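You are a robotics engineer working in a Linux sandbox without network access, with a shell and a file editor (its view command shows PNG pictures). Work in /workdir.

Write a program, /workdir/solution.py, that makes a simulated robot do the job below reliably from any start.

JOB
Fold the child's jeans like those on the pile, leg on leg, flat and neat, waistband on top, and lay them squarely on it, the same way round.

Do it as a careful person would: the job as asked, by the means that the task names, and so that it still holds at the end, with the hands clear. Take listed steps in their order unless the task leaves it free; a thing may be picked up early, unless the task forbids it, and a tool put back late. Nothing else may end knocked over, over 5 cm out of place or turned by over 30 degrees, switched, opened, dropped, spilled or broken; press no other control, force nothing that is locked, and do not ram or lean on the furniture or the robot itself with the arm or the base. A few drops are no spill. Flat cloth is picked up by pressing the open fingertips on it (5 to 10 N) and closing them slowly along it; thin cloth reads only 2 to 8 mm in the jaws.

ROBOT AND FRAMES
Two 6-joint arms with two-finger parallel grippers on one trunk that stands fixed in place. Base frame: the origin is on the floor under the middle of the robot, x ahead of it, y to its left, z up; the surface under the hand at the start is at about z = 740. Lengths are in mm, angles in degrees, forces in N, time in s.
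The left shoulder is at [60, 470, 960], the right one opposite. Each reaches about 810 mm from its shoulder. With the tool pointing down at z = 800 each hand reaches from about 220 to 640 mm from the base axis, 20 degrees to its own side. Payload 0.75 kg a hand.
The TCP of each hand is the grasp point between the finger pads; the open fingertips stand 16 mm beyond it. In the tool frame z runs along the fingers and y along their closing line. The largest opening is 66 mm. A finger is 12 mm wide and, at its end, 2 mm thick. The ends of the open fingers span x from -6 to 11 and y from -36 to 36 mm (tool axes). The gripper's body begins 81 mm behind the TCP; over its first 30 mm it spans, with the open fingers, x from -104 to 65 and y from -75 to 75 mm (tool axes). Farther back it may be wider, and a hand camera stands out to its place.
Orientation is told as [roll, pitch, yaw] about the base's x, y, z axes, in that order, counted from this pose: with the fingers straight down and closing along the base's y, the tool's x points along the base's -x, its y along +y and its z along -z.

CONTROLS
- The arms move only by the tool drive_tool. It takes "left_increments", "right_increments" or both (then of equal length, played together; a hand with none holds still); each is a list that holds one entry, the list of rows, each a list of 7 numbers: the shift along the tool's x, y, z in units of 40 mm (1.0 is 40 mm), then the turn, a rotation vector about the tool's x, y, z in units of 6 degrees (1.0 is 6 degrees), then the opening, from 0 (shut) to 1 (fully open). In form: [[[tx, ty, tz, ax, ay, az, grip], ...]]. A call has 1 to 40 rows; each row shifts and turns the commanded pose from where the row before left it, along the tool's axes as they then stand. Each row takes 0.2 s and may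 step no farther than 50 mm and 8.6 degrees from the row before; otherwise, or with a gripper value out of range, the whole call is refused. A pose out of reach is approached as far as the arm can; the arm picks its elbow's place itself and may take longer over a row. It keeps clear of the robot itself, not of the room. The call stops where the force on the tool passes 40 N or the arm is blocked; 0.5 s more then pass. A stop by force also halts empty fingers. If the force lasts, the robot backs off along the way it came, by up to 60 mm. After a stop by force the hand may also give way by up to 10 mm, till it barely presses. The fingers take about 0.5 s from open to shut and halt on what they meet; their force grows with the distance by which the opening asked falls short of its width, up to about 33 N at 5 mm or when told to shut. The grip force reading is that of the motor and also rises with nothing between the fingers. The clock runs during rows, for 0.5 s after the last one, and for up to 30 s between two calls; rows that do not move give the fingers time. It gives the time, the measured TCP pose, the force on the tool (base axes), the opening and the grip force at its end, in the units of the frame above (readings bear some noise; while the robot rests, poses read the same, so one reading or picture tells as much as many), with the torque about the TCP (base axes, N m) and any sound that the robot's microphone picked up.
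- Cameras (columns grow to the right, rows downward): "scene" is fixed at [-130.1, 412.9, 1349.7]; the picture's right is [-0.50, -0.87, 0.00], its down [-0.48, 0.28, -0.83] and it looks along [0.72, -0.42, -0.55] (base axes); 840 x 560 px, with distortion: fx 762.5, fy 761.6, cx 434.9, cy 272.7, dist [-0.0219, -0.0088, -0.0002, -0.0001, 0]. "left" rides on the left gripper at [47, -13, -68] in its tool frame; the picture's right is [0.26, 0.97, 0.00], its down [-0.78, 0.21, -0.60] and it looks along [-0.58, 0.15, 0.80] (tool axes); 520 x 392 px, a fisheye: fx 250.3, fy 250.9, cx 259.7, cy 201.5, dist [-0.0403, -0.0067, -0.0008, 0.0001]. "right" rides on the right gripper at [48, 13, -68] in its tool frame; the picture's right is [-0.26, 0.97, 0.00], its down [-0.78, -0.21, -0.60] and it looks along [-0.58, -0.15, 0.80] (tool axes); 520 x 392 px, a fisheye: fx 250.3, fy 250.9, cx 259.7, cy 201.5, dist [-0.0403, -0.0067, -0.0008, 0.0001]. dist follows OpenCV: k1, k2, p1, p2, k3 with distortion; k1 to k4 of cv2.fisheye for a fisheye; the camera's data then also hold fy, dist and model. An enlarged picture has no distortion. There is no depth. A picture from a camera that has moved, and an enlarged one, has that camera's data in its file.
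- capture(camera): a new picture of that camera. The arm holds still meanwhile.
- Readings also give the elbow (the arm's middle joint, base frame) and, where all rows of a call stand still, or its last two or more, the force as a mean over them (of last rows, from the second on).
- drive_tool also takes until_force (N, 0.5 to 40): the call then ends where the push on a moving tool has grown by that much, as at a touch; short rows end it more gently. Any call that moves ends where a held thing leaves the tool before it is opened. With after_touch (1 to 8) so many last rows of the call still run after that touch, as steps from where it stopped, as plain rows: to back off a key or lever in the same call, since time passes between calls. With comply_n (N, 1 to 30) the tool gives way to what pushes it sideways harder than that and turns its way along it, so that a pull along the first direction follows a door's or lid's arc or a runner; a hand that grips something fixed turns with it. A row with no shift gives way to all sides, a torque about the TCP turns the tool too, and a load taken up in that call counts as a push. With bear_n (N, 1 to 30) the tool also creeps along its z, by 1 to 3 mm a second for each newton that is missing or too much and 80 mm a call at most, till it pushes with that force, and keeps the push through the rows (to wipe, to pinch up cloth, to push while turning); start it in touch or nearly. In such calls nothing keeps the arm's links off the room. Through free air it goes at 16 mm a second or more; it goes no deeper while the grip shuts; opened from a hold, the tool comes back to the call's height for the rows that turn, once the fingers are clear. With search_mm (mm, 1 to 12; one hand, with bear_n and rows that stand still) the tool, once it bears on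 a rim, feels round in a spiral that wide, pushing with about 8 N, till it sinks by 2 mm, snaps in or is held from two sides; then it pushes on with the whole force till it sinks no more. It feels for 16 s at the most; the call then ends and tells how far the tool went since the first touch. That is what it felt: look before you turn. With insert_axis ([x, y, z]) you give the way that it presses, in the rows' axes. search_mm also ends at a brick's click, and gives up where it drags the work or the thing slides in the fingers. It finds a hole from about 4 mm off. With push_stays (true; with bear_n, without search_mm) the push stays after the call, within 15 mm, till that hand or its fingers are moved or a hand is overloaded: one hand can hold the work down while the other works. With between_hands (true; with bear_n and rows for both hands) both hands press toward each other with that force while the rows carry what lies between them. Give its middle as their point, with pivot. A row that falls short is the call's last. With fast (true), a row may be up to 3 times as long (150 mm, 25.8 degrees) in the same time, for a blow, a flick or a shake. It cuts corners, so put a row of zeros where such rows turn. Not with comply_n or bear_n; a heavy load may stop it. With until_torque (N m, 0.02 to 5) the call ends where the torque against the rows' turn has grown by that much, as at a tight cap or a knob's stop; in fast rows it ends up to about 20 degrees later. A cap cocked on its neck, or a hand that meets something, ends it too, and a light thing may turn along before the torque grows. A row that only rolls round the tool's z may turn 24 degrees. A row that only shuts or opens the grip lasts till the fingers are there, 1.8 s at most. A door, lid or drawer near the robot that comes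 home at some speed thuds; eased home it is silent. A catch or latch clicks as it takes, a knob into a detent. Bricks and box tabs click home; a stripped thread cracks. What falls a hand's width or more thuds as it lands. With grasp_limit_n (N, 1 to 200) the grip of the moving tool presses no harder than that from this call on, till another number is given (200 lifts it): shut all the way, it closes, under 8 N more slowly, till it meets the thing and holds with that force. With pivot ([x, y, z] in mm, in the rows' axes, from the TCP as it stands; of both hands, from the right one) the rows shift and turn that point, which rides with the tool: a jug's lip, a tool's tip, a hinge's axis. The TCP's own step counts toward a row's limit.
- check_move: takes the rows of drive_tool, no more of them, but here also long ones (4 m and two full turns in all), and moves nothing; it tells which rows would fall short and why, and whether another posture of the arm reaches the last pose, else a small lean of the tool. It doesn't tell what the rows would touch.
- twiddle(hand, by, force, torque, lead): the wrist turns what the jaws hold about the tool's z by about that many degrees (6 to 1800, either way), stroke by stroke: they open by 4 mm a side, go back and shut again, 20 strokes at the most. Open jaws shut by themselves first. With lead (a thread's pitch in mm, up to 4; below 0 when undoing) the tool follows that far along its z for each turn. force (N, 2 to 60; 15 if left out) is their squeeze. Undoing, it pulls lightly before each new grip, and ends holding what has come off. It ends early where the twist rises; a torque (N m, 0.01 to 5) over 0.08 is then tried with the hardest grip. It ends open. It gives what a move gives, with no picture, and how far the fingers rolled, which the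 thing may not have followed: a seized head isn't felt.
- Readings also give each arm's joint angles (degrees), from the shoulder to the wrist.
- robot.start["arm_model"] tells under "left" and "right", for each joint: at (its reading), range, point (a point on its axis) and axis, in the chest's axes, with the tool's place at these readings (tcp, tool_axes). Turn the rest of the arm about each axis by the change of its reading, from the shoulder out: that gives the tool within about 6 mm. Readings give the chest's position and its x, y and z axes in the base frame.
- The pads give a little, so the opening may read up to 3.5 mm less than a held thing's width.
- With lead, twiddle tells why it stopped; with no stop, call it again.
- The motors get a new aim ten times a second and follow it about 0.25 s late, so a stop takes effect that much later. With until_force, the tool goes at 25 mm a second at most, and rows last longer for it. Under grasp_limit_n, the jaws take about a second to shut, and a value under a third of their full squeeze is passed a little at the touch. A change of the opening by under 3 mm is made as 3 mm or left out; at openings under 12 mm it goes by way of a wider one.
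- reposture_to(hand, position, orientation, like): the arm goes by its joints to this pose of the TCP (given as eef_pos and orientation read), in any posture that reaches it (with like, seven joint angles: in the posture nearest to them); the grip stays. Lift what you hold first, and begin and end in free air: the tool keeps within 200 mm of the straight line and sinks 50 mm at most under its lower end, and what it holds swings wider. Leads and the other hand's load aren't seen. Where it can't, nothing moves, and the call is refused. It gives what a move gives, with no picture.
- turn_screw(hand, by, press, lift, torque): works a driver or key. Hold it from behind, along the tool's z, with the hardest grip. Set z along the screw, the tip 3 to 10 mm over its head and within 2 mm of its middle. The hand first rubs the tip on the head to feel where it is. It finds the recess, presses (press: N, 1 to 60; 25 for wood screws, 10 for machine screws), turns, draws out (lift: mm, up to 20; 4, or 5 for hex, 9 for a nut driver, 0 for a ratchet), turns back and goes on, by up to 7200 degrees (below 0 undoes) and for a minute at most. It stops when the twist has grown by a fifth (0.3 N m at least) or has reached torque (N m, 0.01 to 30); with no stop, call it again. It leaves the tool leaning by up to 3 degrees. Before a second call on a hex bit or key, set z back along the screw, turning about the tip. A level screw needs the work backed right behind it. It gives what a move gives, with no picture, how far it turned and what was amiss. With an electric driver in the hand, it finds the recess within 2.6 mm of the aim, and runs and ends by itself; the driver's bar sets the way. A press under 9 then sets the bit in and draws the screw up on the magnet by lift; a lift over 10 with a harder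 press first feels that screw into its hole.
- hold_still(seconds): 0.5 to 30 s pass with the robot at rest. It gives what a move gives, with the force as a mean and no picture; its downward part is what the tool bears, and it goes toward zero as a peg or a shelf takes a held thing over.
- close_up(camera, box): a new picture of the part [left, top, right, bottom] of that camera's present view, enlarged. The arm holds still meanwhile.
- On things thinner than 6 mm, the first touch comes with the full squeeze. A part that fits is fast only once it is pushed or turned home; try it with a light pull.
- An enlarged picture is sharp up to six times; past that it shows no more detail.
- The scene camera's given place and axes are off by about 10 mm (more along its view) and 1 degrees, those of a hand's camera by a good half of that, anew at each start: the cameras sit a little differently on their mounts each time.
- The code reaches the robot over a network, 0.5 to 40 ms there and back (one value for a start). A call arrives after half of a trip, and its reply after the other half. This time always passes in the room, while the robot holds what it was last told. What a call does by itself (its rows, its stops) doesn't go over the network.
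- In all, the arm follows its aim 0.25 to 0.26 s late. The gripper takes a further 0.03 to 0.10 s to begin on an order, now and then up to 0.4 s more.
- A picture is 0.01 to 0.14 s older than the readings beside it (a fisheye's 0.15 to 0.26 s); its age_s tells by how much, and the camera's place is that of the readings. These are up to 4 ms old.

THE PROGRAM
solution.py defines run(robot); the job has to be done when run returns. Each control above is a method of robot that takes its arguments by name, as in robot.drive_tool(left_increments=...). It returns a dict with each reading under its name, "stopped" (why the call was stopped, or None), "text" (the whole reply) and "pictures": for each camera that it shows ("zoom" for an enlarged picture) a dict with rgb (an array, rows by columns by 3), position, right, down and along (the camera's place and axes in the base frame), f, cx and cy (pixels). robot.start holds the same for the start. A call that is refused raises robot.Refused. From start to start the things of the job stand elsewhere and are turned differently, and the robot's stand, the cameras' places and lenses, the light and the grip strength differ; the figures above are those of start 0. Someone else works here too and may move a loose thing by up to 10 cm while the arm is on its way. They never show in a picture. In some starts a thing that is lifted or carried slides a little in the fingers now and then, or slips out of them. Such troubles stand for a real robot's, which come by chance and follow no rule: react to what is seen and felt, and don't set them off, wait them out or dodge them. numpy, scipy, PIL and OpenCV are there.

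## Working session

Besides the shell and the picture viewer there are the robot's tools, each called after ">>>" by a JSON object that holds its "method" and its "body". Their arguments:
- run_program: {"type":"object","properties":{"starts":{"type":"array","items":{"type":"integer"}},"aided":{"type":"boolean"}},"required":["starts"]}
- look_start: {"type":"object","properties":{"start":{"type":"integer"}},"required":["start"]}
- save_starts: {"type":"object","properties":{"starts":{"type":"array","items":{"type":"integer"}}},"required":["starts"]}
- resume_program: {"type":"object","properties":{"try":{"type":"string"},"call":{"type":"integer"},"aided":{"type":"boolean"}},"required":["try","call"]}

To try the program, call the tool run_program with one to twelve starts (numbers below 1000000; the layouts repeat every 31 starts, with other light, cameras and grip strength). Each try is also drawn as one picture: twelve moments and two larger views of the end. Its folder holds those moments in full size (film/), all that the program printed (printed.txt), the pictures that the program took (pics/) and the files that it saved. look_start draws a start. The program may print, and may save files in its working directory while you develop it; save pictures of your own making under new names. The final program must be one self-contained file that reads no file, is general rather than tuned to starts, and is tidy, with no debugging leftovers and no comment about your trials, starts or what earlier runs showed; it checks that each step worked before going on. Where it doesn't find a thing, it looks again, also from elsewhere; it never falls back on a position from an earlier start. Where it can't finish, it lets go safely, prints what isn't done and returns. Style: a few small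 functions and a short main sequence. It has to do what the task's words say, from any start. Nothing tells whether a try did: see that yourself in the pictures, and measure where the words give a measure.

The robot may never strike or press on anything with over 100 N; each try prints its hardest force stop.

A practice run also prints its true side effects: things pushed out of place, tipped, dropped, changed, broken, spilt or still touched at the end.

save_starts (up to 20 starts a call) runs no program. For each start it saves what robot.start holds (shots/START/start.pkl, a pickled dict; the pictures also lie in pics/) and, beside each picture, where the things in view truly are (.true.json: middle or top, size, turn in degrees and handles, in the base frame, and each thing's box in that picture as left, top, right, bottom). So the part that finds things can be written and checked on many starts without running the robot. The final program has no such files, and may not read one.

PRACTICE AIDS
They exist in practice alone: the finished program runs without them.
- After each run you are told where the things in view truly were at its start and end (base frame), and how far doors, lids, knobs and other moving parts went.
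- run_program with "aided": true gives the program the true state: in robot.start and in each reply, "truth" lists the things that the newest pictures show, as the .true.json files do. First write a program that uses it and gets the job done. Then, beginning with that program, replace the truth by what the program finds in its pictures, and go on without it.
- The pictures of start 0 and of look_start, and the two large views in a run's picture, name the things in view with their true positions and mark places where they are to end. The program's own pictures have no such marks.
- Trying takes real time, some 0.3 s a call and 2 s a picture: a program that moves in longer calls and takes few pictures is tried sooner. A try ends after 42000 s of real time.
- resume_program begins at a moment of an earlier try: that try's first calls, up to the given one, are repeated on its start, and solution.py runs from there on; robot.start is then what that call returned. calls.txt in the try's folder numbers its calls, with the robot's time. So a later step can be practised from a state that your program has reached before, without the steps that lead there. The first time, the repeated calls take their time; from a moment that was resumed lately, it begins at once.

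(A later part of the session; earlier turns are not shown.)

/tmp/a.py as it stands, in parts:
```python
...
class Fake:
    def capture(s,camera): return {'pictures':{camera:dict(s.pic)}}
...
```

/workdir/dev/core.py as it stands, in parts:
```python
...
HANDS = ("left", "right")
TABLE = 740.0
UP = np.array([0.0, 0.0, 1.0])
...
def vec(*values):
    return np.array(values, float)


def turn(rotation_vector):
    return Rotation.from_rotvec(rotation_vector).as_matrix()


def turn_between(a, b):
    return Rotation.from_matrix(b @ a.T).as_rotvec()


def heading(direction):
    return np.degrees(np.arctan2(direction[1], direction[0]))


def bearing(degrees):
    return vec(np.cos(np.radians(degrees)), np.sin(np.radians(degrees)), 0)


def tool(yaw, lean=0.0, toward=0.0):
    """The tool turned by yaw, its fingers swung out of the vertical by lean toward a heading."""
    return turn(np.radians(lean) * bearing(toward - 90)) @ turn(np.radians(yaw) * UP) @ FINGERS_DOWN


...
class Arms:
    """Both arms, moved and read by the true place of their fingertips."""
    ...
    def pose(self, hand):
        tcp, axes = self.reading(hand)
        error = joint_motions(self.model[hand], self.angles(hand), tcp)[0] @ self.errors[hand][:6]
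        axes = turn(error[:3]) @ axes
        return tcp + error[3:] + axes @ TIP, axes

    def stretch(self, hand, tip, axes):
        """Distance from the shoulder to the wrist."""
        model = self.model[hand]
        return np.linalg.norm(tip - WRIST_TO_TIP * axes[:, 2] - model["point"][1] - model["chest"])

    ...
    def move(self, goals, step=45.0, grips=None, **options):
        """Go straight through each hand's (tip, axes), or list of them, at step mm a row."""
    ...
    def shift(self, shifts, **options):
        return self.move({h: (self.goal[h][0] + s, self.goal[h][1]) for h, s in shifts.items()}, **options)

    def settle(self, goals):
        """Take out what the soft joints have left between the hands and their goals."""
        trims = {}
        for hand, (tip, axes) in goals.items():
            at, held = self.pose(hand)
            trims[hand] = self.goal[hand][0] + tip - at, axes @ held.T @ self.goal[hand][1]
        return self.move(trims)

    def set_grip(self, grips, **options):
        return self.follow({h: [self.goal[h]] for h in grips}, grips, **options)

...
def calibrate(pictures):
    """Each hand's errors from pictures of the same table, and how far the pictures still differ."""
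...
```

```bash
cd /workdir && cat dev/show.py && cat dev/lib1.py && cat dev/e4.py && cat dev/sheet.py dev/grid.py
```

```text
import sys; sys.path.insert(0,'/workdir/dev')
from core import *
import pickle,glob,os
np.set_printoptions(suppress=True,linewidth=200,precision=1)
def rgbview(pics,z,B,res,marks=(),label=''):
    P=grid(np.arange(B[1],B[0],-res),np.arange(B[3],B[2],-res),z); tot=0;cov=1e-9
    for p in pics:
        if 'layers' not in p: p['layers']=colour_layers(p['rgb'])
        px=project(p,P,p['error']).astype(np.float32); l,rays=sample(p,P)
        im=cv2.remap(p['rgb'],px[...,0],px[...,1],cv2.INTER_CUBIC).astype(np.float32); im*=140/np.percentile(p['rgb'].mean(2),80)
        w=((l[...,2]>0.99)+1e-3)*(rays[...,2]/np.linalg.norm(rays,axis=-1))**16/np.linalg.norm(rays,axis=-1)**2*1e5
        tot=tot+im*w[...,None]; cov=cov+w[...,None]
    im=np.clip(tot/cov*1.15,0,255).astype(np.uint8)
    for x in range(int(np.ceil(B[0]/50))*50,int(B[1]),50):
        r=int((B[1]-x)/res); cv2.putText(im,str(x),(2,r+4),0,0.35,(255,255,0),1)
        for y in range(int(np.ceil(B[2]/50))*50,int(B[3]),50): cv2.circle(im,(int((B[3]-y)/res),r),1,(255,0,0),-1)
    for y in range(int(np.ceil(B[2]/100))*100,int(B[3]),100): cv2.putText(im,str(y),(int((B[3]-y)/res)-12,10),0,0.35,(255,255,0),1)
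    for q in marks: cv2.circle(im,(int((B[3]-q[1])/res),int((B[1]-q[0])/res)),2,(255,0,255),-1)
    cv2.putText(im,label,(30,28),0,0.5,(0,0,0),2)
    return im
def sheet(ims,cols,name='a.png'):
    H=max(i.shape[0] for i in ims);W=max(i.shape[1] for i in ims); ims=[np.pad(i,((0,H-i.shape[0]),(0,W-i.shape[1]),(0,0))) for i in ims]
    while len(ims)%cols: ims.append(ims[0]*0)
    cv2.imwrite('/workdir/view/'+name,np.vstack([np.hstack(ims[r:r+cols]) for r in range(0,len(ims),cols)])[...,::-1])
import numpy as np, cv2, pickle, time
from scipy.spatial.transform import Rotation as Rot, Slerp
DOWN = np.diag([-1., 1., -1.])
def rpy(r,p,y): return Rot.from_euler('xyz',[r,p,y],degrees=True).as_matrix()@DOWN
def rot(axis,a): return Rot.from_rotvec(np.array(axis,float)/np.linalg.norm(axis)*a,degrees=True).as_matrix()
def V(*a): return np.array(a,float)
def log(*a):
    with open('log.txt','a') as f: print(*a,file=f)
SH={'left':V(60,470,960),'right':V(60,-470,960)}
Z=V(0,0,1)
def tool(close,lean=0,tilt=0):
    "close: azimuth of the tool y axis (deg); lean: about the closing line (+ points to -x_tool side = ahead); tilt: about tool x"
    return rot(Z,close-90)@rpy(0,-lean,0)@rot([1,0,0],tilt)
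def span(h,p,R): return np.linalg.norm(p-200*R[:,2]-SH[h])
def tcp(tip,R): return tip-16*R[:,2]
def truth(rep,name):
    th=rep['truth']['things'] if isinstance(rep['truth'],dict) else rep['truth']
    return [t for t in th if t['name']==name]
class Arms:
    def __init__(s,robot):
        s.robot=robot; s.rep=robot.start; s.cmd={}; s.grip={}; s.seen=None
        for h in('left','right'):
            s.sync(h); s.grip[h]=1.0 if s.rep[h+'_width']>40 else 0.0
    def pose(s,h): return np.array(s.rep[h+'_eef_pos'],float), rpy(*s.rep[h+'_orientation'])
    def sync(s,h): s.cmd[h]=s.pose(h)
    def show(s,tag,hs):
        r=s.rep
        for h in hs: log(f"{tag:8s} t={r['t']:.1f} {h[0]} p={r[h+'_eef_pos']} cmd={s.cmd[h][0].round().astype(int).tolist()} o={r[h+'_orientation']} F={r[h+'_wrist_force']} w={r[h+'_width']} {r['stopped'] or ''}")
        for l in r['text'].split('\n'):
            if not l.startswith(('left_','right_','chest','t:','left joints','right joints')): log('   !!',l)
    def play(s,paths,tag='',**kw):
        "paths: hand -> list of (p,R,g), one per row"
        n=len(next(iter(paths.values())))
        for a in range(0,n,40):
            args={}
            for h,path in paths.items():
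                rows=[]
                for p,R,g in path[a:a+40]:
                    p0,R0=s.cmd[h]
                    rows.append([float(v) for v in(*(R0.T@(p-p0)/40),*(Rot.from_matrix(R0.T@R).as_rotvec(degrees=True)/6),g)])
                    s.cmd[h]=(p,R); s.grip[h]=g
                args[h+'_increments']=[rows]
            s.rep=s.robot.drive_tool(**args,**kw)
            if s.rep['stopped']: break
        s.show(tag,paths)
        return s.rep
    def go(s,tag='',step=40,ang=8,n=None,kw={},**goals):
        "goals: hand=(p,R,g) or list of such; None keeps"
        goals={h:(g if isinstance(g,list) else [g]) for h,g in goals.items()}
        cur={h:(*s.cmd[h],s.grip[h]) for h in goals}; paths={h:[] for h in goals}
        for k in range(len(next(iter(goals.values())))):
            nxt={h:tuple(c if v is None else v for c,v in zip(cur[h],tuple(goals[h][k])+(None,)*3)) for h in goals}
            m=n or int(max(max(1,np.ceil(np.linalg.norm(nxt[h][0]-cur[h][0])/step),np.ceil(np.degrees(Rot.from_matrix(cur[h][1].T@nxt[h][1]).magnitude())/ang)) for h in goals))
            for h in goals:
                (p0,R0,g0),(p1,R1,g1)=cur[h],nxt[h]; rv=Rot.from_matrix(R0.T@R1).as_rotvec()
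                for i in range(1,m+1): paths[h].append((p0+(p1-p0)*i/m,R0@Rot.from_rotvec(rv*i/m).as_matrix(),g0+(g1-g0)*i/m))
            cur=nxt
        return s.play(paths,tag,**kw)
    def snap(s,cam,box=None):
        r=s.robot.close_up(camera=cam,box=box) if box else s.robot.capture(camera=cam)
        if 'truth' in r:
            th=r['truth']['things'] if isinstance(r['truth'],dict) else r['truth']
            for t in th:
                if t['name']=='small jeans' and t['own_corners']!=s.seen: s.seen=t['own_corners']; log('   truth',{k:v for k,v in t.items() if k not in('name','box')})
        return next(iter(r['pictures'].values()))
    def settle(s,tag='settle',**goals):
        "goals: hand=target position; one correction of the friction lag"
        return s.go(tag,**{h:(s.cmd[h][0]+np.clip(p-s.pose(h)[0],-25,25),) for h,p in goals.items()})
VAR={340.5:dict(l=(90,138),r=(600,172)),342.5:dict(l=(150,160),r=(560,172)),336.2:dict(l=(25,112),r=(619,172)),
     339.4:dict(l=(90,130),r=(600,172),lv=1),456.2:dict(l=(90,138),r=(600,172),deep=30),441.3:dict(l=(60,122),r=(590,160),rel=35)}
def run(robot):
    A=Arms(robot); c=VAR[robot.start['left_eef_pos'][0]]; log(c)
    K=np.array(truth(robot.start,'small jeans')[0]['own_corners'])[:,:2]
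    O=(K[2]+K[3])/2; U=(K[0]+K[1])/2-O; U/=np.linalg.norm(U); W=V(-U[1],U[0])
    P=lambda u,v,z:V(*(O+u*U+v*W),740+z)
    az=np.degrees(np.arctan2(-U[1],-U[0]))
    G={'left':c['l'],'right':c['r']}; R={}
    for h,(u,v) in G.items():
        for lean in range(0,50,2):
            R[h]=tool(az,lean)
            if span(h,tcp(P(u,v,0),R[h]),R[h])<580: break
        log(h,'lean',lean)
    if c.get('lv'): R['left']=tool(az-90,0)
    at=lambda z:{h:tcp(P(*G[h],z),R[h]) for h in G}
    A.go('over',**{h:(p,R[h]) for h,p in at(90).items()})
    A.go('hover',step=20,**{h:(p,) for h,p in at(25).items()})
    A.settle(**at(25)); A.snap('left'); A.snap('right')
    d=25+c.get('deep',16)
    A.go('press',step=12,**{h:(A.cmd[h][0]-d*Z,) for h in G})
    A.go('close',n=5,**{h:(A.cmd[h][0]-0.5*Z,None,0.0) for h in G})
    A.snap('left'); A.snap('right')
    paths={}; N=18
    for h,(u,v) in G.items():
        H=0.9*v if h=='left' else 120
        R1=tool(az,c.get('rel',15))
        if h=='left' and c.get('lv'): R1=rot(V(*U,0),30)@R[h]
        sl=Slerp([0,1],Rot.from_matrix([R[h],R1])); paths[h]=[]
        for i in range(1,N+1):
            s=i/N; Rs=sl(s).as_matrix(); z=H*np.sin(np.pi*s)+12*s+8*(1-s)
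            paths[h].append((tcp(P(u,v*np.cos(np.pi*s)+3*s,z),Rs),Rs,0.0))
    A.play({h:p[:9] for h,p in paths.items()},'arc1'); A.snap('scene')
    A.play({h:p[9:] for h,p in paths.items()},'arc2'); A.snap('scene'); A.snap('left'); A.snap('right')
    A.go('open',n=2,**{h:(A.cmd[h][0]+1*Z,None,0.5) for h in G})
    A.go('up',step=30,**{h:(A.cmd[h][0]+90*Z-20*V(*W,0),) for h in G})
    A.go('view',left=[(V(340,290,1000),rpy(0,22,0),1.0),(None,)],right=[(V(320,-120,990),rpy(0,15,0),1.0),(None,)])
    A.snap('scene'); A.snap('left'); A.snap('right')
import sys,glob,cv2,numpy as np,os
# sheet.py run [pattern] [cols] [width] [from] [to]
run=sys.argv[1]; d=sorted(glob.glob(f'/workdir/runs/{run}*'))[-1]
pat=sys.argv[2] if len(sys.argv)>2 else '*'; cols=int(sys.argv[3]) if len(sys.argv)>3 else 4; W=int(sys.argv[4]) if len(sys.argv)>4 else 480
fs=sorted(sum([glob.glob(f'{d}/pics/*{p}.png') for p in pat.split(',')],[])); fs=[f for f in fs if not os.path.basename(f).startswith('000')]
if len(sys.argv)>5: fs=fs[int(sys.argv[5]):int(sys.argv[6]) if len(sys.argv)>6 else None]
H=W*3//4; ims=[]
for f in fs:
    im=cv2.imread(f); s=min(W/im.shape[1],H/im.shape[0]); im=cv2.resize(im,None,fx=s,fy=s,interpolation=cv2.INTER_AREA)
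    c=np.zeros((H,W,3),np.uint8); c[:im.shape[0],:im.shape[1]]=im[:H,:W]; cv2.putText(c,os.path.basename(f)[:-4],(4,16),0,0.5,(0,255,255),1); ims.append(c)
while len(ims)%cols: ims.append(ims[0]*0)
cv2.imwrite('/workdir/view/a.png',np.vstack([np.hstack(ims[r:r+cols]) for r in range(0,len(ims),cols)])); print(d,len(fs))
import sys,glob,cv2,numpy as np,os
# grid.py RUN idx,idx,.. [W] : one row per start, chosen pictures (index among the program's pictures)
run=sys.argv[1]; idx=[int(i) for i in sys.argv[2].split(',')]; W=int(sys.argv[3]) if len(sys.argv)>3 else 380; H=W*3//4; rows=[]
ds=sorted(glob.glob(f'/workdir/runs/{run}_*'),key=lambda d:int(''.join(c for c in d.split('start')[-1] if c.isdigit()) or 0))
if len(sys.argv)>4: ds=[d for d in ds if d.split('start')[-1] in sys.argv[4].split(',')]
for d in ds:
    fs=[f for f in sorted(glob.glob(d+'/pics/*.png')) if not os.path.basename(f).startswith('000')]; r=[]
    for i in idx:
        c=np.zeros((H,W,3),np.uint8)
        if -len(fs)<=i<len(fs):
            im=cv2.imread(fs[i]); s=min(W/im.shape[1],H/im.shape[0]); im=cv2.resize(im,None,fx=s,fy=s,interpolation=cv2.INTER_AREA)[:H,:W]
            c[:im.shape[0],:im.shape[1]]=im; cv2.putText(c,d.split('start')[-1]+' '+os.path.basename(fs[i])[:-4],(4,14),0,0.45,(0,255,255),1)
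        r.append(c)
    rows.append(np.hstack(r))
cv2.imwrite('/workdir/view/a.png',np.vstack(rows))
```

View /workdir/start0/pics/000_scene.png

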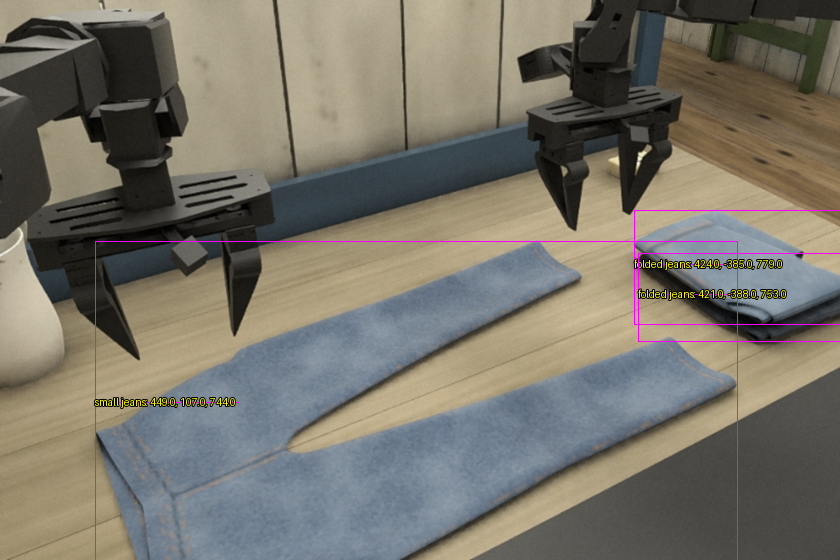

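```bash
cd /workdir && cat shots/31/pics/000_scene.true.json 2>/dev/null | head -120 || ls shots/31 shots/31/pics; cat dev/e3.py; ls runs/008_start62 runs/008_start62/pics; cat runs/008_start62/log.txt
```

```text
{"time_s": 0.0, "things": [{"name": "small jeans", "centre": [449.0, 107.0, 744.0], "corners": [[645.0, -207.0, 749.0], [568.0, 435.0, 748.0], [317.0, 428.0, 751.0], [270.0, -217.0, 749.0]], "top_z": 759.0, "own_corners": [[270.0, -217.0, 749.0], [645.0, -207.0, 749.0], [568.0, 435.0, 748.0], [317.0, 428.0, 751.0]], "lies_open": 1.0, "neck": [440.0, 432.0, 742.0], "box": [95, 258, 616, 568]}, {"name": "folded jeans", "centre": [424.0, -385.0, 779.0], "size": [186.0, 241.0, 26.0], "yaw": -90.0, "tilt": 0, "foot_top_z": [766.0, 792.0], "box": [-4, 221, 166, 363]}]}def run(robot):
    A=Arms(robot); log=[]; t0=time.time()
    L=[((400,330,1040),(0,25,0)),((480,230,1020),(0,25,0)),((380,200,1040),(0,30,0)),((330,380,1000),(0,15,0)),((470,400,980),(0,30,0)),((420,300,920),(0,20,0)),
       ((570,340,810),(0,-10,0)),((570,340,800),(0,0,90)),((440,330,900),(0,0,45)),((310,340,810),(0,0,0)),((310,340,800),(0,0,-60)),((400,420,810),(-30,0,-90+90)),((400,200,820),(-20,0,0)),((400,330,1040),(0,25,0))]
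    Rr=[((400,-100,1040),(0,25,0)),((480,-200,1020),(0,25,0)),((400,-350,1040),(0,30,0)),((330,-150,1000),(0,15,0)),((470,-60,980),(0,30,0)),((420,-150,920),(0,20,0)),
       ((600,-170,810),(0,-20,0)),((570,-170,800),(0,0,-90)),((440,-150,900),(0,0,-45)),((300,-180,810),(0,0,0)),((320,-180,800),(0,0,60)),((340,-100,810),(30,0,0)),((400,-50,820),(20,0,0)),((400,-100,1040),(0,25,0))]
    for (pl,ol),(pr,o) in zip(L,Rr):
        A.go('v',left=[(V(*pl),rpy(*ol)),(None,),(None,)],right=[(V(*pr),rpy(*o)),(None,),(None,)])
        for h in('left','right'):
            pic=next(iter(robot.capture(camera=h)['pictures'].values()))
            log.append(dict(h=h,pic=pic,cmd=A.cmd[h],rep={k:v for k,v in A.rep.items() if k not in('pictures',)}))
    print('real',t0,time.time())
    pickle.dump(log,open('log.pkl','wb'))
runs/008_start62:
calls.txt
film
film.png
log.txt
pics
printed.txt
solution.py

runs/008_start62/pics:
000_left.json
000_left.png
000_right.json
000_right.png
000_scene.json
000_scene.png
004_left.json
004_left.png
005_right.json
005_right.png
010_left.json
010_left.png
011_right.json
011_right.png
013_scene.json
013_scene.png
015_scene.json
015_scene.png
016_left.json
016_left.png
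017_right.json
017_right.png
022_scene.json
022_scene.png
023_left.json
023_left.png
024_right.json
024_right.png
{'l': (25, 112), 'r': (619, 172)}
left lean 0
right lean 18
over     t=2.6 l p=[550.6, 406.8, 849.2] cmd=[555, 409, 846] o=[-0.4, 0.4, 1.2] F=[-7.5, 1.6, 0.6] w=66.1 
over     t=2.6 r p=[620.6, -180.5, 844.9] cmd=[624, -183, 845] o=[0.7, -17.3, 1.0] F=[-10.9, -5.0, -0.8] w=66.1 
hover    t=3.9 l p=[557.4, 406.5, 787.4] cmd=[555, 409, 781] o=[-0.6, -0.4, 1.3] F=[2.4, 0.1, 2.2] w=66.1 
hover    t=3.9 r p=[624.0, -179.4, 784.3] cmd=[624, -183, 780] o=[0.9, -17.7, 1.1] F=[2.4, 0.9, 2.2] w=66.1 
settle   t=4.6 l p=[554.9, 408.1, 780.8] cmd=[553, 412, 775] o=[-0.6, -0.4, 1.4] F=[2.5, 0.0, 2.5] w=66.1 
settle   t=4.6 r p=[622.7, -181.9, 778.2] cmd=[624, -187, 776] o=[0.8, -17.6, 1.1] F=[3.3, 1.4, 1.8] w=66.1 
   truth {'centre': [449.0, 107.0, 744.0], 'corners': [[645.0, -207.0, 749.0], [568.0, 435.0, 748.0], [317.0, 428.0, 751.0], [270.0, -217.0, 749.0]], 'top_z': 759.0, 'own_corners': [[270.0, -217.0, 749.0], [645.0, -207.0, 749.0], [568.0, 435.0, 748.0], [317.0, 428.0, 751.0]], 'lies_open': 1.0, 'neck': [441.0, 432.0, 742.0]}
press    t=5.9 l p=[559.0, 407.6, 757.0] cmd=[553, 412, 734] o=[-0.8, -1.6, 1.0] F=[-11.4, 1.8, 23.7] w=66.1 
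press    t=5.9 r p=[625.3, -181.8, 760.9] cmd=[624, -187, 735] o=[1.2, -18.4, 0.1] F=[-23.7, -9.7, 24.0] w=66.1 
close    t=11.7 l p=[561.3, 400.2, 757.9] cmd=[553, 412, 733] o=[-1.3, -2.0, 1.1] F=[-1.1, 1.4, 4.6] w=38.3 stopped in row 2 (right hand): the force on the tool passed its limit at 40 N (the readings are from after the stop); the commanded pose is now the measured one
close    t=11.7 r p=[628.9, -184.1, 760.6] cmd=[624, -187, 735] o=[1.3, -18.9, 0.0] F=[0.8, 1.6, 4.4] w=46.1 stopped in row 2 (right hand): the force on the tool passed its limit at 40 N (the readings are from after the stop); the commanded pose is now the measured one
   !! stops so far: 1, the hardest at 40 N
   !! stopped in row 2 (right hand): the force on the tool passed its limit at 40 N (the readings are from after the stop); the commanded pose is now the measured one
   truth {'centre': [454.0, 112.0, 744.0], 'corners': [[644.0, -202.0, 749.0], [575.0, 419.0, 747.0], [329.0, 433.0, 751.0], [268.0, -211.0, 749.0]], 'top_z': 759.0, 'own_corners': [[268.0, -211.0, 749.0], [644.0, -202.0, 749.0], [575.0, 419.0, 747.0], [329.0, 433.0, 751.0]], 'lies_open': 1.0, 'neck': [453.0, 434.0, 742.0]}
   truth {'centre': [454.0, 112.0, 744.0], 'corners': [[644.0, -202.0, 749.0], [575.0, 420.0, 747.0], [329.0, 433.0, 751.0], [268.0, -211.0, 749.0]], 'top_z': 759.0, 'own_corners': [[268.0, -211.0, 749.0], [644.0, -202.0, 749.0], [575.0, 420.0, 747.0], [329.0, 433.0, 751.0]], 'lies_open': 1.0, 'neck': [453.0, 435.0, 742.0]}
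arc1     t=14.0 l p=[447.0, 398.7, 881.1] cmd=[442, 406, 867] o=[-1.1, -8.4, 1.0] F=[5.5, -3.1, -2.5] w=7.0 
arc1     t=14.0 r p=[456.7, -182.8, 901.6] cmd=[454, -187, 885] o=[0.5, -17.0, 0.6] F=[5.9, 7.0, -0.8] w=7.2 
   !! stops so far: 1, the hardest at 40 N
   truth {'centre': [398.0, 118.0, 792.0], 'corners': [[431.0, 439.0, 765.0], [336.0, 439.0, 751.0], [270.0, -204.0, 749.0], [464.0, -194.0, 889.0]], 'top_z': 896.0, 'own_corners': [[270.0, -204.0, 749.0], [464.0, -194.0, 889.0], [459.0, 400.0, 871.0], [336.0, 439.0, 751.0]], 'lies_open': 0.69, 'neck': [429.0, 437.0, 783.0]}
arc2     t=16.4 l p=[343.4, 396.1, 791.4] cmd=[330, 404, 767] o=[-1.4, -18.5, 1.5] F=[0.1, -3.0, 1.6] w=6.7 
arc2     t=16.4 r p=[292.5, -181.3, 797.0] cmd=[284, -191, 767] o=[2.2, -17.5, -0.1] F=[0.9, 3.7, 2.0] w=7.2 
   !! stops so far: 1, the hardest at 40 N
   truth {'centre': [334.0, 118.0, 754.0], 'corners': [[407.0, 439.0, 756.0], [314.0, 426.0, 750.0], [249.0, -187.0, 752.0], [378.0, -204.0, 746.0]], 'top_z': 793.0, 'own_corners': [[269.0, -204.0, 748.0], [303.0, -195.0, 784.0], [358.0, 399.0, 783.0], [336.0, 439.0, 749.0]], 'lies_open': 0.5, 'neck': [367.0, 433.0, 764.0]}
open     t=22.3 l p=[340.8, 397.1, 789.5] cmd=[330, 404, 768] o=[-1.1, -17.9, 1.1] F=[-1.0, -0.2, 0.9] w=32.8 
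open     t=22.3 r p=[291.5, -183.7, 793.9] cmd=[284, -191, 768] o=[1.5, -17.1, 0.2] F=[-0.2, 0.5, 1.2] w=33.3 
   !! stops so far: 1, the hardest at 40 N
up       t=23.6 l p=[311.5, 400.9, 868.9] cmd=[310, 403, 858] o=[-0.5, -16.5, 1.2] F=[0.7, -0.2, -4.4] w=32.8 
up       t=23.6 r p=[267.3, -190.3, 871.7] cmd=[264, -192, 858] o=[0.0, -16.4, 0.5] F=[0.2, -0.6, -4.4] w=33.3 
   !! stops so far: 1, the hardest at 40 N
view     t=25.4 l p=[337.8, 290.9, 1019.5] cmd=[340, 290, 1000] o=[-0.7, 19.3, -0.6] F=[-4.8, 3.5, -3.2] w=66.1 
view     t=25.4 r p=[318.6, -119.3, 1014.9] cmd=[320, -120, 990] o=[1.3, 12.7, -0.3] F=[-4.8, -5.6, -2.8] w=66.1 
   !! stops so far: 1, the hardest at 40 N
   truth {'centre': [333.0, 117.0, 750.0], 'corners': [[407.0, 439.0, 756.0], [306.0, 425.0, 751.0], [248.0, -188.0, 750.0], [378.0, -204.0, 746.0]], 'top_z': 782.0, 'own_corners': [[269.0, -204.0, 748.0], [304.0, -202.0, 770.0], [356.0, 417.0, 770.0], [336.0, 439.0, 748.0]], 'lies_open': 0.5, 'neck': [367.0, 433.0, 764.0]}
```

```bash
cd /workdir && cat > dev/lay.py <<'E'
import json,glob,pickle,numpy as np
for s in range(31):
    T={}
    for f in glob.glob(f'shots/{s}/pics/*.true.json'):
        for t in json.load(open(f))['things']:
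            if t['name']=='folded jeans' and t['centre'][2]<770: continue
            T[t['name']]=t
    K=np.array(T['small jeans']['own_corners'])[:,:2]; O=(K[2]+K[3])/2;U=(K[0]+K[1])/2-O
    p=T.get('folded jeans'); pi=[t for n,t in T.items() if n not in('small jeans','folded jeans')]
    print(s,'O',O.astype(int),'az',int(np.degrees(np.arctan2(U[1],U[0]))),'hems',K[0].astype(int),K[1].astype(int),'pile',p and (p['centre'][:2],p['yaw']),[(t['name'][:5],t['centre'][:2]) for t in pi])
st=pickle.load(open('shots/0/start.pkl','rb')); print(st['arm_model']['right'])
E
python3 dev/lay.py
```

```text
0 O [442 431] az -88 hems [ 270 -217] [ 645 -207] pile ([424.0, -385.0], -90.0) []
1 O [487 430] az -92 hems [ 275 -206] [ 650 -220] pile ([611.0, -384.0], -115.0) []
2 O [425 461] az -91 hems [ 223 -179] [ 598 -186] pile None []
3 O [392 469] az -81 hems [ 307 -196] [ 677 -137] pile ([396.0, -327.0], -87.0) []
4 O [478 491] az -95 hems [ 230 -132] [ 604 -166] pile ([432.0, -312.0], -63.0) []
5 O [422 444] az -91 hems [ 216 -194] [ 591 -204] pile ([465.0, -382.0], -114.0) [('pitch', [753.0, 510.0])]
6 O [371 432] az -87 hems [ 207 -218] [ 582 -204] pile ([412.0, -351.0], -79.0) [('pitch', [703.0, 510.0])]
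7 O [360 415] az -80 hems [ 283 -252] [ 653 -188] pile ([403.0, -388.0], -63.0) [('pitch', [753.0, 510.0])]
8 O [362 500] az -83 hems [ 253 -162] [ 626 -116] pile ([351.0, -308.0], -78.0) [('pitch', [703.0, 560.0])]
9 O [407 399] az -87 hems [ 245 -251] [ 618 -236] pile ([400.0, -358.0], -110.0) [('pitch', [753.0, 510.0])]
10 O [434 454] az -85 hems [ 303 -204] [ 677 -171] pile None []
11 O [539 399] az -94 hems [ 307 -230] [ 681 -255] pile None []
12 O [451 455] az -97 hems [ 180 -159] [ 553 -207] pile ([478.0, -403.0], -68.0) []
13 O [490 444] az -88 hems [ 321 -205] [ 697 -193] pile None []
14 O [483 452] az -86 hems [ 341 -203] [ 715 -176] pile None []
15 O [593 416] az -96 hems [ 332 -202] [ 705 -245] pile None []
16 O [356 418] az -80 hems [ 281 -248] [ 651 -183] pile ([479.0, -337.0], -91.0) [('pitch', [753.0, 510.0])]
17 O [454 435] az -90 hems [ 264 -208] [ 639 -209] pile None []
18 O [455 422] az -97 hems [ 188 -193] [ 560 -239] pile None []
19 O [447 411] az -91 hems [ 245 -228] [ 620 -236] pile None []
20 O [461 471] az -84 hems [ 332 -187] [ 706 -153] pile ([458.0, -351.0], -78.0) []
21 O [400 504] az -88 hems [ 226 -144] [ 601 -135] pile ([365.0, -355.0], -83.0) [('pitch', [703.0, 560.0])]
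22 O [393 427] az -85 hems [ 255 -229] [ 629 -200] pile ([505.0, -383.0], -106.0) []
23 O [363 436] az -87 hems [ 205 -216] [ 580 -198] pile None [('pitch', [703.0, 510.0])]
24 O [495 453] az -98 hems [ 218 -158] [ 590 -210] pile None []
25 O [351 398] az -85 hems [ 212 -258] [ 586 -229] pile None []
26 O [372 389] az -90 hems [ 186 -254] [ 556 -254] pile ([378.0, -348.0], -74.0) [('pitch', [703.0, 510.0])]
27 O [439 463] az -96 hems [ 184 -157] [ 558 -196] pile None []
28 O [373 419] az -89 hems [ 193 -227] [ 568 -222] pile ([440.0, -350.0], -83.0) [('pitch', [753.0, 510.0])]
29 O [436 422] az -85 hems [ 297 -234] [ 671 -205] pile ([377.0, -412.0], -91.0) []
30 O [433 405] az -92 hems [ 217 -230] [ 592 -246] pile ([455.0, -378.0], -62.0) []
{'at': [55.78, 35.27, 0.0, 50.39, 0.02, 95.25, 55.66], 'range': [[-175.0, 175.0], [-104.0, 70.0], [0.0, 0.0], [2.0, 178.0], [-175.0, 175.0], [-105.0, 126.0], [-175.0, 175.0]], 'point': [[60.0, -470.0, -48.1], [60.0, -470.0, 0.0], [60.0, -470.0, 0.0], [184.8, -286.6, 210.5], [296.9, -121.7, 225.7], [353.0, -39.2, 233.2], [352.1, -40.6, 128.5]], 'axis': [[0.0, 0.0, 1.0], [-0.8268, 0.5624, 0.0], [0.0, 0.0, 0.0], [-0.8268, 0.5624, 0.0], [0.5608, 0.8245, 0.0756], [-0.8269, 0.5624, 0.0003], [-0.0091, -0.013, -0.9999]], 'slides': [False, False, False, False, False, False, False], 'tcp': [351.3, -41.8, 33.5], 'tool_axes': [[-1.0, -0.0012, 0.0084], [-0.0013, 0.9999, -0.013], [-0.0083, -0.013, -0.9999]]}
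```

```bash
cd /workdir && cat > dev/dbg.py <<'E'


# ================================================================ dev harness
import pickle, traceback, time
np.set_printoptions(suppress=True, linewidth=250, precision=1)
SAVE = {"pics": [], "marks": {}}
def log(*a):
    with open('log.txt', 'a') as f: print(*a, file=f)
class Proxy:
    def __init__(s, robot):
        s.r = robot; s.start = robot.start; s.Refused = robot.Refused; s.things = {}; s.n = 0; s.note(robot.start)
    def note(s, rep):
        tr = rep.get('truth')
        if tr:
            for t in (tr['things'] if isinstance(tr, dict) else tr):
                if t['name'] == 'folded jeans' and t['centre'][2] < 770: continue
                old = s.things.get(t['name']); s.things[t['name']] = t
                if t['name'] == 'small jeans' and (old is None or np.abs(np.array(old['own_corners']) - t['own_corners']).max() > 1.5):
                    log('      truth own', np.array(t['own_corners']).astype(int).tolist(), 'box', np.array(t['corners']).astype(int)[:, :2].tolist(), 'top', t['top_z'], 'neck', t.get('neck'))
    def __getattr__(s, name):
        def call(**kw):
            rep = getattr(s.r, name)(**kw); s.n += 1; s.note(rep); return rep
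        return call
_follow, _picture = Arms.follow, Arms.picture
def follow(self, paths, grips=None, **options):
    want = {h: p[-1] for h, p in paths.items()}
    stopped = _follow(self, paths, grips, **options); r = self.reply
    for h, (tip, axes) in want.items():
        at, held = self.pose(h)
        log(f"#{self.robot.n} t={r['t']:.1f} {h[0]} goal={tip.round().astype(int).tolist()} off={(at-tip).round().astype(int).tolist()} ang={np.degrees(turn_between(axes,held))} F={np.round(r[h+'_wrist_force']).astype(int).tolist()} w={r[h+'_width']}", options or '')
    for l in r['text'].split('\n'):
        if l and not l.startswith(('left_', 'right_', 'chest', 't:', 'left joints', 'right joints', 'stops so far')): log('   !!', l[:260])
    return stopped
def picture(self, hand):
    p = _picture(self, hand); p['tag'] = SAVE.get('tag', ''); p['t'] = self.reply['t']; p['truth'] = dict(self.robot.things); p['tip'] = self.pose(hand); SAVE['pics'].append(p); return p
Arms.follow, Arms.picture = follow, picture
def tag(name):
    SAVE['tag'] = name; log('==', name)
def run(robot):
    try:
        main(Proxy(robot))
    except Exception:
        log(traceback.format_exc())
    for p in SAVE['pics']: p.pop('layers', None)
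    pickle.dump(SAVE, open('log.pkl', 'wb'))
E
cat > dev/e5.py <<'E'

VIEWS = {
    "left": [(400, 330, 1020, 0, 25, 180), (380, 200, 1020, 0, 30, 180), (340, 300, 900, -50, 0, 0), (500, 400, 900, -90, 0, 0), (540, 250, 870, 60, 0, 0), (520, 330, 850, 0, 15, 0)],
    "right": [(400, -385, 1030, 0, 25, 180), (320, -120, 975, 0, 15, 180), (330, -150, 900, 50, 0, 0), (480, -230, 900, 90, 0, 0), (470, -120, 900, -60, 0, 0), (540, -150, 870, 0, 20, 0)]}

def look(arms, views):
    goals = {h: (vec(*v[:3]), tool(*v[3:])) for h, v in views.items()}
    arms.move({h: [g, g] for h, g in goals.items()})
    return [arms.picture(h) for h in views]

def survey(arms):
    pictures = [arms.picture(h) for h in HANDS]
    for views in zip(*VIEWS.values()):
        pictures += look(arms, dict(zip(HANDS, views)))
    t0 = time.process_time()
    errors, misfit = calibrate(pictures)
    for h in HANDS:
        tip, axes = arms.pose(h); arms.errors[h] = errors[h]; tip2, axes2 = arms.pose(h)
        arms.goal[h] = arms.goal[h][0] + tip2 - tip, axes2 @ axes.T @ arms.goal[h][1]
        log(h, 'errors', np.degrees(errors[h][:9]), errors[h][9:])
    log('misfit', (misfit * 100).astype(int), 'cpu', time.process_time() - t0)
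    return pictures

def reachable(arms, hand, tip, yaw, toward):
    for lean in range(0, 60, 2):
        axes = tool(yaw, lean, toward)
        if arms.stretch(hand, tip, axes) < 580: break
    return axes

VAR = {340.5: dict(l=(25, 112), r=(619, 172)), 342.5: dict(l=(90, 135), r=(600, 168)), 336.2: dict(l=(150, 160), r=(619, 165), bear=7),
       427.0: dict(l=(110, 148), r=(619, 140), lv=1), 441.3: dict(l=(170, 175), r=(560, 170), lv=1, limit=7), 405.1: dict(l=(25, 100), r=(619, 160), deep=5)}

def main(robot):
    arms = Arms(robot); c = VAR.get(robot.start['left_eef_pos'][0], dict(l=(90, 135), r=(619, 165))); log(c)
    tag('survey'); survey(arms)
    K = np.array(robot.things['small jeans']['own_corners'])[:, :2]
    O = (K[2] + K[3]) / 2; U = (K[0] + K[1]) / 2 - O; U /= np.linalg.norm(U); W = vec(-U[1], U[0])
    P = lambda u, v, z: vec(*(O + u * U + v * W), TABLE + z)
    az = heading(W); G = {'left': c['l'], 'right': c['r']}
    R = {h: reachable(arms, h, P(*G[h], 0), az, az) for h in HANDS}
    if c.get('lv'): R['left'] = tool(az - 90)
    at = lambda z: {h: (P(*G[h], z), R[h]) for h in G}
    tag('grasp')
    arms.move({h: [at(80)[h], at(25)[h]] for h in G}); arms.settle(at(25))
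    [arms.picture(h) for h in HANDS]
    if c.get('bear'):
        arms.shift({h: -20 * UP for h in G}, step=12)
        arms.follow({h: [arms.goal[h]] * 4 for h in G}, bear_n=c['bear'])
        arms.set_grip({h: 0.0 for h in G}, bear_n=c['bear'])
    else:
        arms.shift({h: -(21 + c.get('deep', 10)) * UP for h in G}, step=12)
        arms.set_grip({h: 0.0 for h in G}, **(dict(grasp_limit_n=c['limit']) if 'limit' in c else {}))
        if 'limit' in c: arms.set_grip({h: 0.0 for h in G}, grasp_limit_n=200)
    [arms.picture(h) for h in HANDS]
    tag('arc'); paths = {}; N = 14
    for h, (u, v) in G.items():
        H = 0.85 * v if h == 'left' else 110
        R1 = turn(np.radians(15) * bearing(az - 90)) @ tool(az - 90 * bool(h == 'left' and c.get('lv')))
        spin = turn_between(R[h], R1)
        paths[h] = [(P(u, v * np.cos(np.pi * s), H * np.sin(np.pi * s) + 16 * s + 4 * (1 - s)), turn(spin * s) @ R[h]) for s in np.arange(1, N + 1) / N]
    arms.follow({h: p[:7] for h, p in paths.items()}); robot.capture(camera='scene')
    arms.follow({h: p[7:] for h, p in paths.items()}); arms.settle({h: p[-1] for h, p in paths.items()})
    robot.capture(camera='scene'); [arms.picture(h) for h in HANDS]
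    tag('release')
    arms.set_grip({h: 0.6 for h in G})
    arms.shift({h: 80 * UP for h in G}, step=30)
    tag('after')
    look(arms, dict(left=(340, 300, 1000, 0, 25, 180), right=(300, -120, 960, 0, 18, 180)))
    look(arms, dict(left=(340, 130, 980, 0, 22, 180), right=(400, -200, 900, 90, 0, 0)))
    robot.capture(camera='scene')
E
cat dev/core.py dev/dbg.py dev/e5.py > solution.py && python3 -c "import solution"
```

```text
(no output)
```

>>> {"method": "run_program", "body": {"starts": [0,31,62,93,124,155,15,26,14,8], "aided": true}}

```text
start 0: the program ran to its end; ended at 41 s after 44 calls; force stops 0; side effects: none; picture: runs/009_start0/film.png
truly, at the start (base frame, mm): small jeans middle [449.0, 107.0, 744.0], its own corners (two of the hem, then the upper outer ends) [[270.0, -217.0, 749.0], [645.0, -207.0, 749.0], [568.0, 435.0, 748.0], [317.0, 428.0, 751.0]], the middle of its top edge [440.0, 432.0, 742.0], 100% lying open; folded jeans middle [424.0, -385.0, 779.0], turned -90.0 degrees; folded jeans middle [421.0, -388.0, 753.0], turned -93.0 degrees
truly, at the end (base frame, mm): small jeans middle [325.0, 118.0, 749.0], its own corners (two of the hem, then the upper outer ends) [[268.0, -211.0, 748.0], [301.0, -192.0, 753.0], [317.0, 419.0, 783.0], [325.0, 433.0, 747.0]], the middle of its top edge [379.0, 431.0, 766.0], 52% lying open; folded jeans middle [424.0, -385.0, 779.0], turned -90.0 degrees; folded jeans middle [421.0, -388.0, 753.0], turned -93.0 degrees

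start 31: the program ran to its end; ended at 40 s after 44 calls; force stops 0; side effects: none; picture: runs/009_start31/film.png
truly, at the start (base frame, mm): small jeans middle [449.0, 107.0, 744.0], its own corners (two of the hem, then the upper outer ends) [[270.0, -217.0, 749.0], [645.0, -207.0, 749.0], [568.0, 435.0, 748.0], [317.0, 428.0, 751.0]], the middle of its top edge [440.0, 432.0, 742.0], 100% lying open; folded jeans middle [424.0, -385.0, 779.0], turned -90.0 degrees
truly, at the end (base frame, mm): small jeans middle [319.0, 107.0, 749.0], its own corners (two of the hem, then the upper outer ends) [[268.0, -216.0, 748.0], [308.0, -190.0, 751.0], [255.0, 409.0, 767.0], [325.0, 428.0, 748.0]], the middle of its top edge [377.0, 425.0, 766.0], 54% lying open; folded jeans middle [424.0, -385.0, 779.0], turned -90.0 degrees; folded jeans middle [421.0, -388.0, 753.0], turned -93.0 degrees

start 62: the program ran to its end; ended at 42 s after 45 calls; force stops 0; side effects: none; picture: runs/009_start62/film.png
truly, at the start (base frame, mm): small jeans middle [449.0, 107.0, 744.0], its own corners (two of the hem, then the upper outer ends) [[270.0, -217.0, 749.0], [645.0, -207.0, 749.0], [568.0, 435.0, 748.0], [317.0, 428.0, 751.0]], the middle of its top edge [441.0, 432.0, 742.0], 100% lying open; folded jeans middle [424.0, -385.0, 779.0], turned -90.0 degrees; folded jeans middle [421.0, -388.0, 753.0], turned -93.0 degrees
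truly, at the end (base frame, mm): small jeans middle [319.0, 101.0, 748.0], its own corners (two of the hem, then the upper outer ends) [[263.0, -217.0, 747.0], [308.0, -204.0, 758.0], [263.0, 421.0, 755.0], [328.0, 424.0, 748.0]], the middle of its top edge [391.0, 421.0, 767.0], 54% lying open; folded jeans middle [424.0, -385.0, 779.0], turned -90.0 degrees; folded jeans middle [421.0, -388.0, 753.0], turned -93.0 degrees

start 93: the program ran to its end; ended at 45 s after 44 calls; force stops 0; side effects: none; picture: runs/009_start93/film.png
truly, at the start (base frame, mm): small jeans middle [449.0, 107.0, 744.0], its own corners (two of the hem, then the upper outer ends) [[270.0, -217.0, 749.0], [645.0, -207.0, 749.0], [568.0, 435.0, 748.0], [317.0, 428.0, 751.0]], the middle of its top edge [441.0, 432.0, 742.0], 100% lying open; pitcher middle [753.0, 510.0, 825.0], turned -99.0 degrees; folded jeans middle [424.0, -385.0, 779.0], turned -90.0 degrees; folded jeans middle [421.0, -388.0, 753.0], turned -93.0 degrees
truly, at the end (base frame, mm): small jeans middle [338.0, 97.0, 749.0], its own corners (two of the hem, then the upper outer ends) [[262.0, -209.0, 747.0], [358.0, -226.0, 751.0], [258.0, 398.0, 749.0], [358.0, 427.0, 750.0]], the middle of its top edge [384.0, 415.0, 764.0], 51% lying open; folded jeans middle [424.0, -385.0, 779.0], turned -90.0 degrees; folded jeans middle [421.0, -388.0, 753.0], turned -93.0 degrees

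start 124: the program ran to its end; ended at 50 s after 45 calls; force stops 0; side effects: none; picture: runs/009_start124/film.png
truly, at the start (base frame, mm): small jeans middle [449.0, 107.0, 744.0], its own corners (two of the hem, then the upper outer ends) [[270.0, -217.0, 749.0], [645.0, -207.0, 749.0], [568.0, 435.0, 748.0], [317.0, 428.0, 751.0]], the middle of its top edge [440.0, 432.0, 742.0], 100% lying open; pitcher middle [753.0, 510.0, 825.0], turned -99.0 degrees; folded jeans middle [424.0, -385.0, 779.0], turned -90.0 degrees
truly, at the end (base frame, mm): small jeans middle [325.0, 102.0, 748.0], its own corners (two of the hem, then the upper outer ends) [[263.0, -211.0, 748.0], [313.0, -178.0, 755.0], [261.0, 413.0, 748.0], [350.0, 427.0, 749.0]], the middle of its top edge [388.0, 421.0, 765.0], 63% lying open; folded jeans middle [424.0, -385.0, 779.0], turned -90.0 degrees; folded jeans middle [421.0, -388.0, 753.0], turned -93.0 degrees

start 155: the program ran to its end; ended at 41 s after 44 calls; force stops 0; side effects: none; picture: runs/009_start155/film.png
truly, at the start (base frame, mm): small jeans middle [449.0, 107.0, 744.0], its own corners (two of the hem, then the upper outer ends) [[270.0, -217.0, 749.0], [645.0, -207.0, 749.0], [568.0, 435.0, 748.0], [317.0, 428.0, 751.0]], the middle of its top edge [441.0, 432.0, 742.0], 100% lying open; pitcher middle [753.0, 510.0, 825.0], turned -99.0 degrees; folded jeans middle [424.0, -385.0, 779.0], turned -90.0 degrees; folded jeans middle [421.0, -388.0, 753.0], turned -93.0 degrees
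truly, at the end (base frame, mm): small jeans middle [333.0, 110.0, 750.0], its own corners (two of the hem, then the upper outer ends) [[268.0, -212.0, 748.0], [316.0, -210.0, 763.0], [359.0, 419.0, 771.0], [325.0, 432.0, 747.0]], the middle of its top edge [366.0, 427.0, 764.0], 48% lying open; folded jeans middle [424.0, -385.0, 779.0], turned -90.0 degrees; folded jeans middle [421.0, -388.0, 753.0], turned -93.0 degrees

start 15: the program ran to its end; ended at 42 s after 44 calls; force stops 0; side effects: none; picture: runs/009_start15/film.png
truly, at the start (base frame, mm): small jeans middle [555.0, 94.0, 744.0], its own corners (two of the hem, then the upper outer ends) [[332.0, -202.0, 749.0], [705.0, -245.0, 749.0], [718.0, 402.0, 748.0], [468.0, 430.0, 751.0]], the middle of its top edge [591.0, 417.0, 742.0], 100% lying open
truly, at the end (base frame, mm): small jeans middle [434.0, 106.0, 749.0], its own corners (two of the hem, then the upper outer ends) [[329.0, -201.0, 745.0], [356.0, -203.0, 758.0], [458.0, 410.0, 775.0], [478.0, 428.0, 748.0]], the middle of its top edge [575.0, 405.0, 777.0], 51% lying open; folded jeans middle [557.0, -367.0, 779.0], turned -100.0 degrees; folded jeans middle [552.0, -376.0, 753.0], turned -102.0 degrees

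start 26: the program ran to its end; ended at 38 s after 44 calls; force stops 0; side effects: none; picture: runs/009_start26/film.png
truly, at the start (base frame, mm): small jeans middle [371.0, 66.0, 745.0], its own corners (two of the hem, then the upper outer ends) [[186.0, -254.0, 749.0], [556.0, -254.0, 750.0], [498.0, 390.0, 748.0], [247.0, 389.0, 751.0]], the middle of its top edge [370.0, 391.0, 742.0], 100% lying open; pitcher middle [703.0, 510.0, 825.0], turned -99.0 degrees; folded jeans middle [378.0, -348.0, 780.0], turned -74.0 degrees; folded jeans middle [371.0, -357.0, 753.0], turned -77.0 degrees
truly, at the end (base frame, mm): small jeans middle [248.0, 63.0, 750.0], its own corners (two of the hem, then the upper outer ends) [[185.0, -253.0, 746.0], [225.0, -243.0, 754.0], [193.0, 361.0, 767.0], [261.0, 388.0, 749.0]], the middle of its top edge [315.0, 380.0, 767.0], 51% lying open; folded jeans middle [375.0, -345.0, 779.0], turned -73.0 degrees; folded jeans middle [371.0, -357.0, 753.0], turned -77.0 degrees

start 14: the program ran to its end; ended at 45 s after 44 calls; force stops 0; side effects: none; picture: runs/009_start14/film.png
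truly, at the start (base frame, mm): small jeans middle [505.0, 129.0, 744.0], its own corners (two of the hem, then the upper outer ends) [[341.0, -203.0, 749.0], [715.0, -176.0, 749.0], [609.0, 462.0, 748.0], [358.0, 443.0, 751.0]], the middle of its top edge [482.0, 453.0, 742.0], 100% lying open
truly, at the end (base frame, mm): small jeans middle [382.0, 122.0, 749.0], its own corners (two of the hem, then the upper outer ends) [[337.0, -202.0, 746.0], [366.0, -190.0, 759.0], [317.0, 428.0, 769.0], [366.0, 444.0, 747.0]], the middle of its top edge [442.0, 447.0, 767.0], 51% lying open; folded jeans middle [496.0, -405.0, 779.0], turned -118.0 degrees; folded jeans middle [489.0, -410.0, 753.0], turned -120.0 degrees

start 8: the program ran to its end; ended at 41 s after 44 calls; force stops 0; side effects: none; picture: runs/009_start8/film.png
truly, at the start (base frame, mm): small jeans middle [400.0, 178.0, 744.0], its own corners (two of the hem, then the upper outer ends) [[253.0, -162.0, 749.0], [626.0, -116.0, 749.0], [487.0, 516.0, 748.0], [238.0, 484.0, 751.0]], the middle of its top edge [361.0, 501.0, 742.0], 100% lying open; folded jeans middle [351.0, -308.0, 779.0], turned -78.0 degrees; pitcher middle [703.0, 560.0, 825.0], turned -99.0 degrees; folded jeans middle [343.0, -316.0, 753.0], turned -81.0 degrees
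truly, at the end (base frame, mm): small jeans middle [343.0, 214.0, 749.0], its own corners (two of the hem, then the upper outer ends) [[248.0, -157.0, 748.0], [647.0, 74.0, 748.0], [193.0, 472.0, 777.0], [253.0, 489.0, 749.0]], the middle of its top edge [250.0, 478.0, 755.0], 74% lying open; folded jeans middle [351.0, -308.0, 779.0], turned -78.0 degrees; folded jeans middle [343.0, -316.0, 753.0], turned -81.0 degrees; soap bar middle [712.0, -460.0, 754.0], turned -88.0 degrees
```

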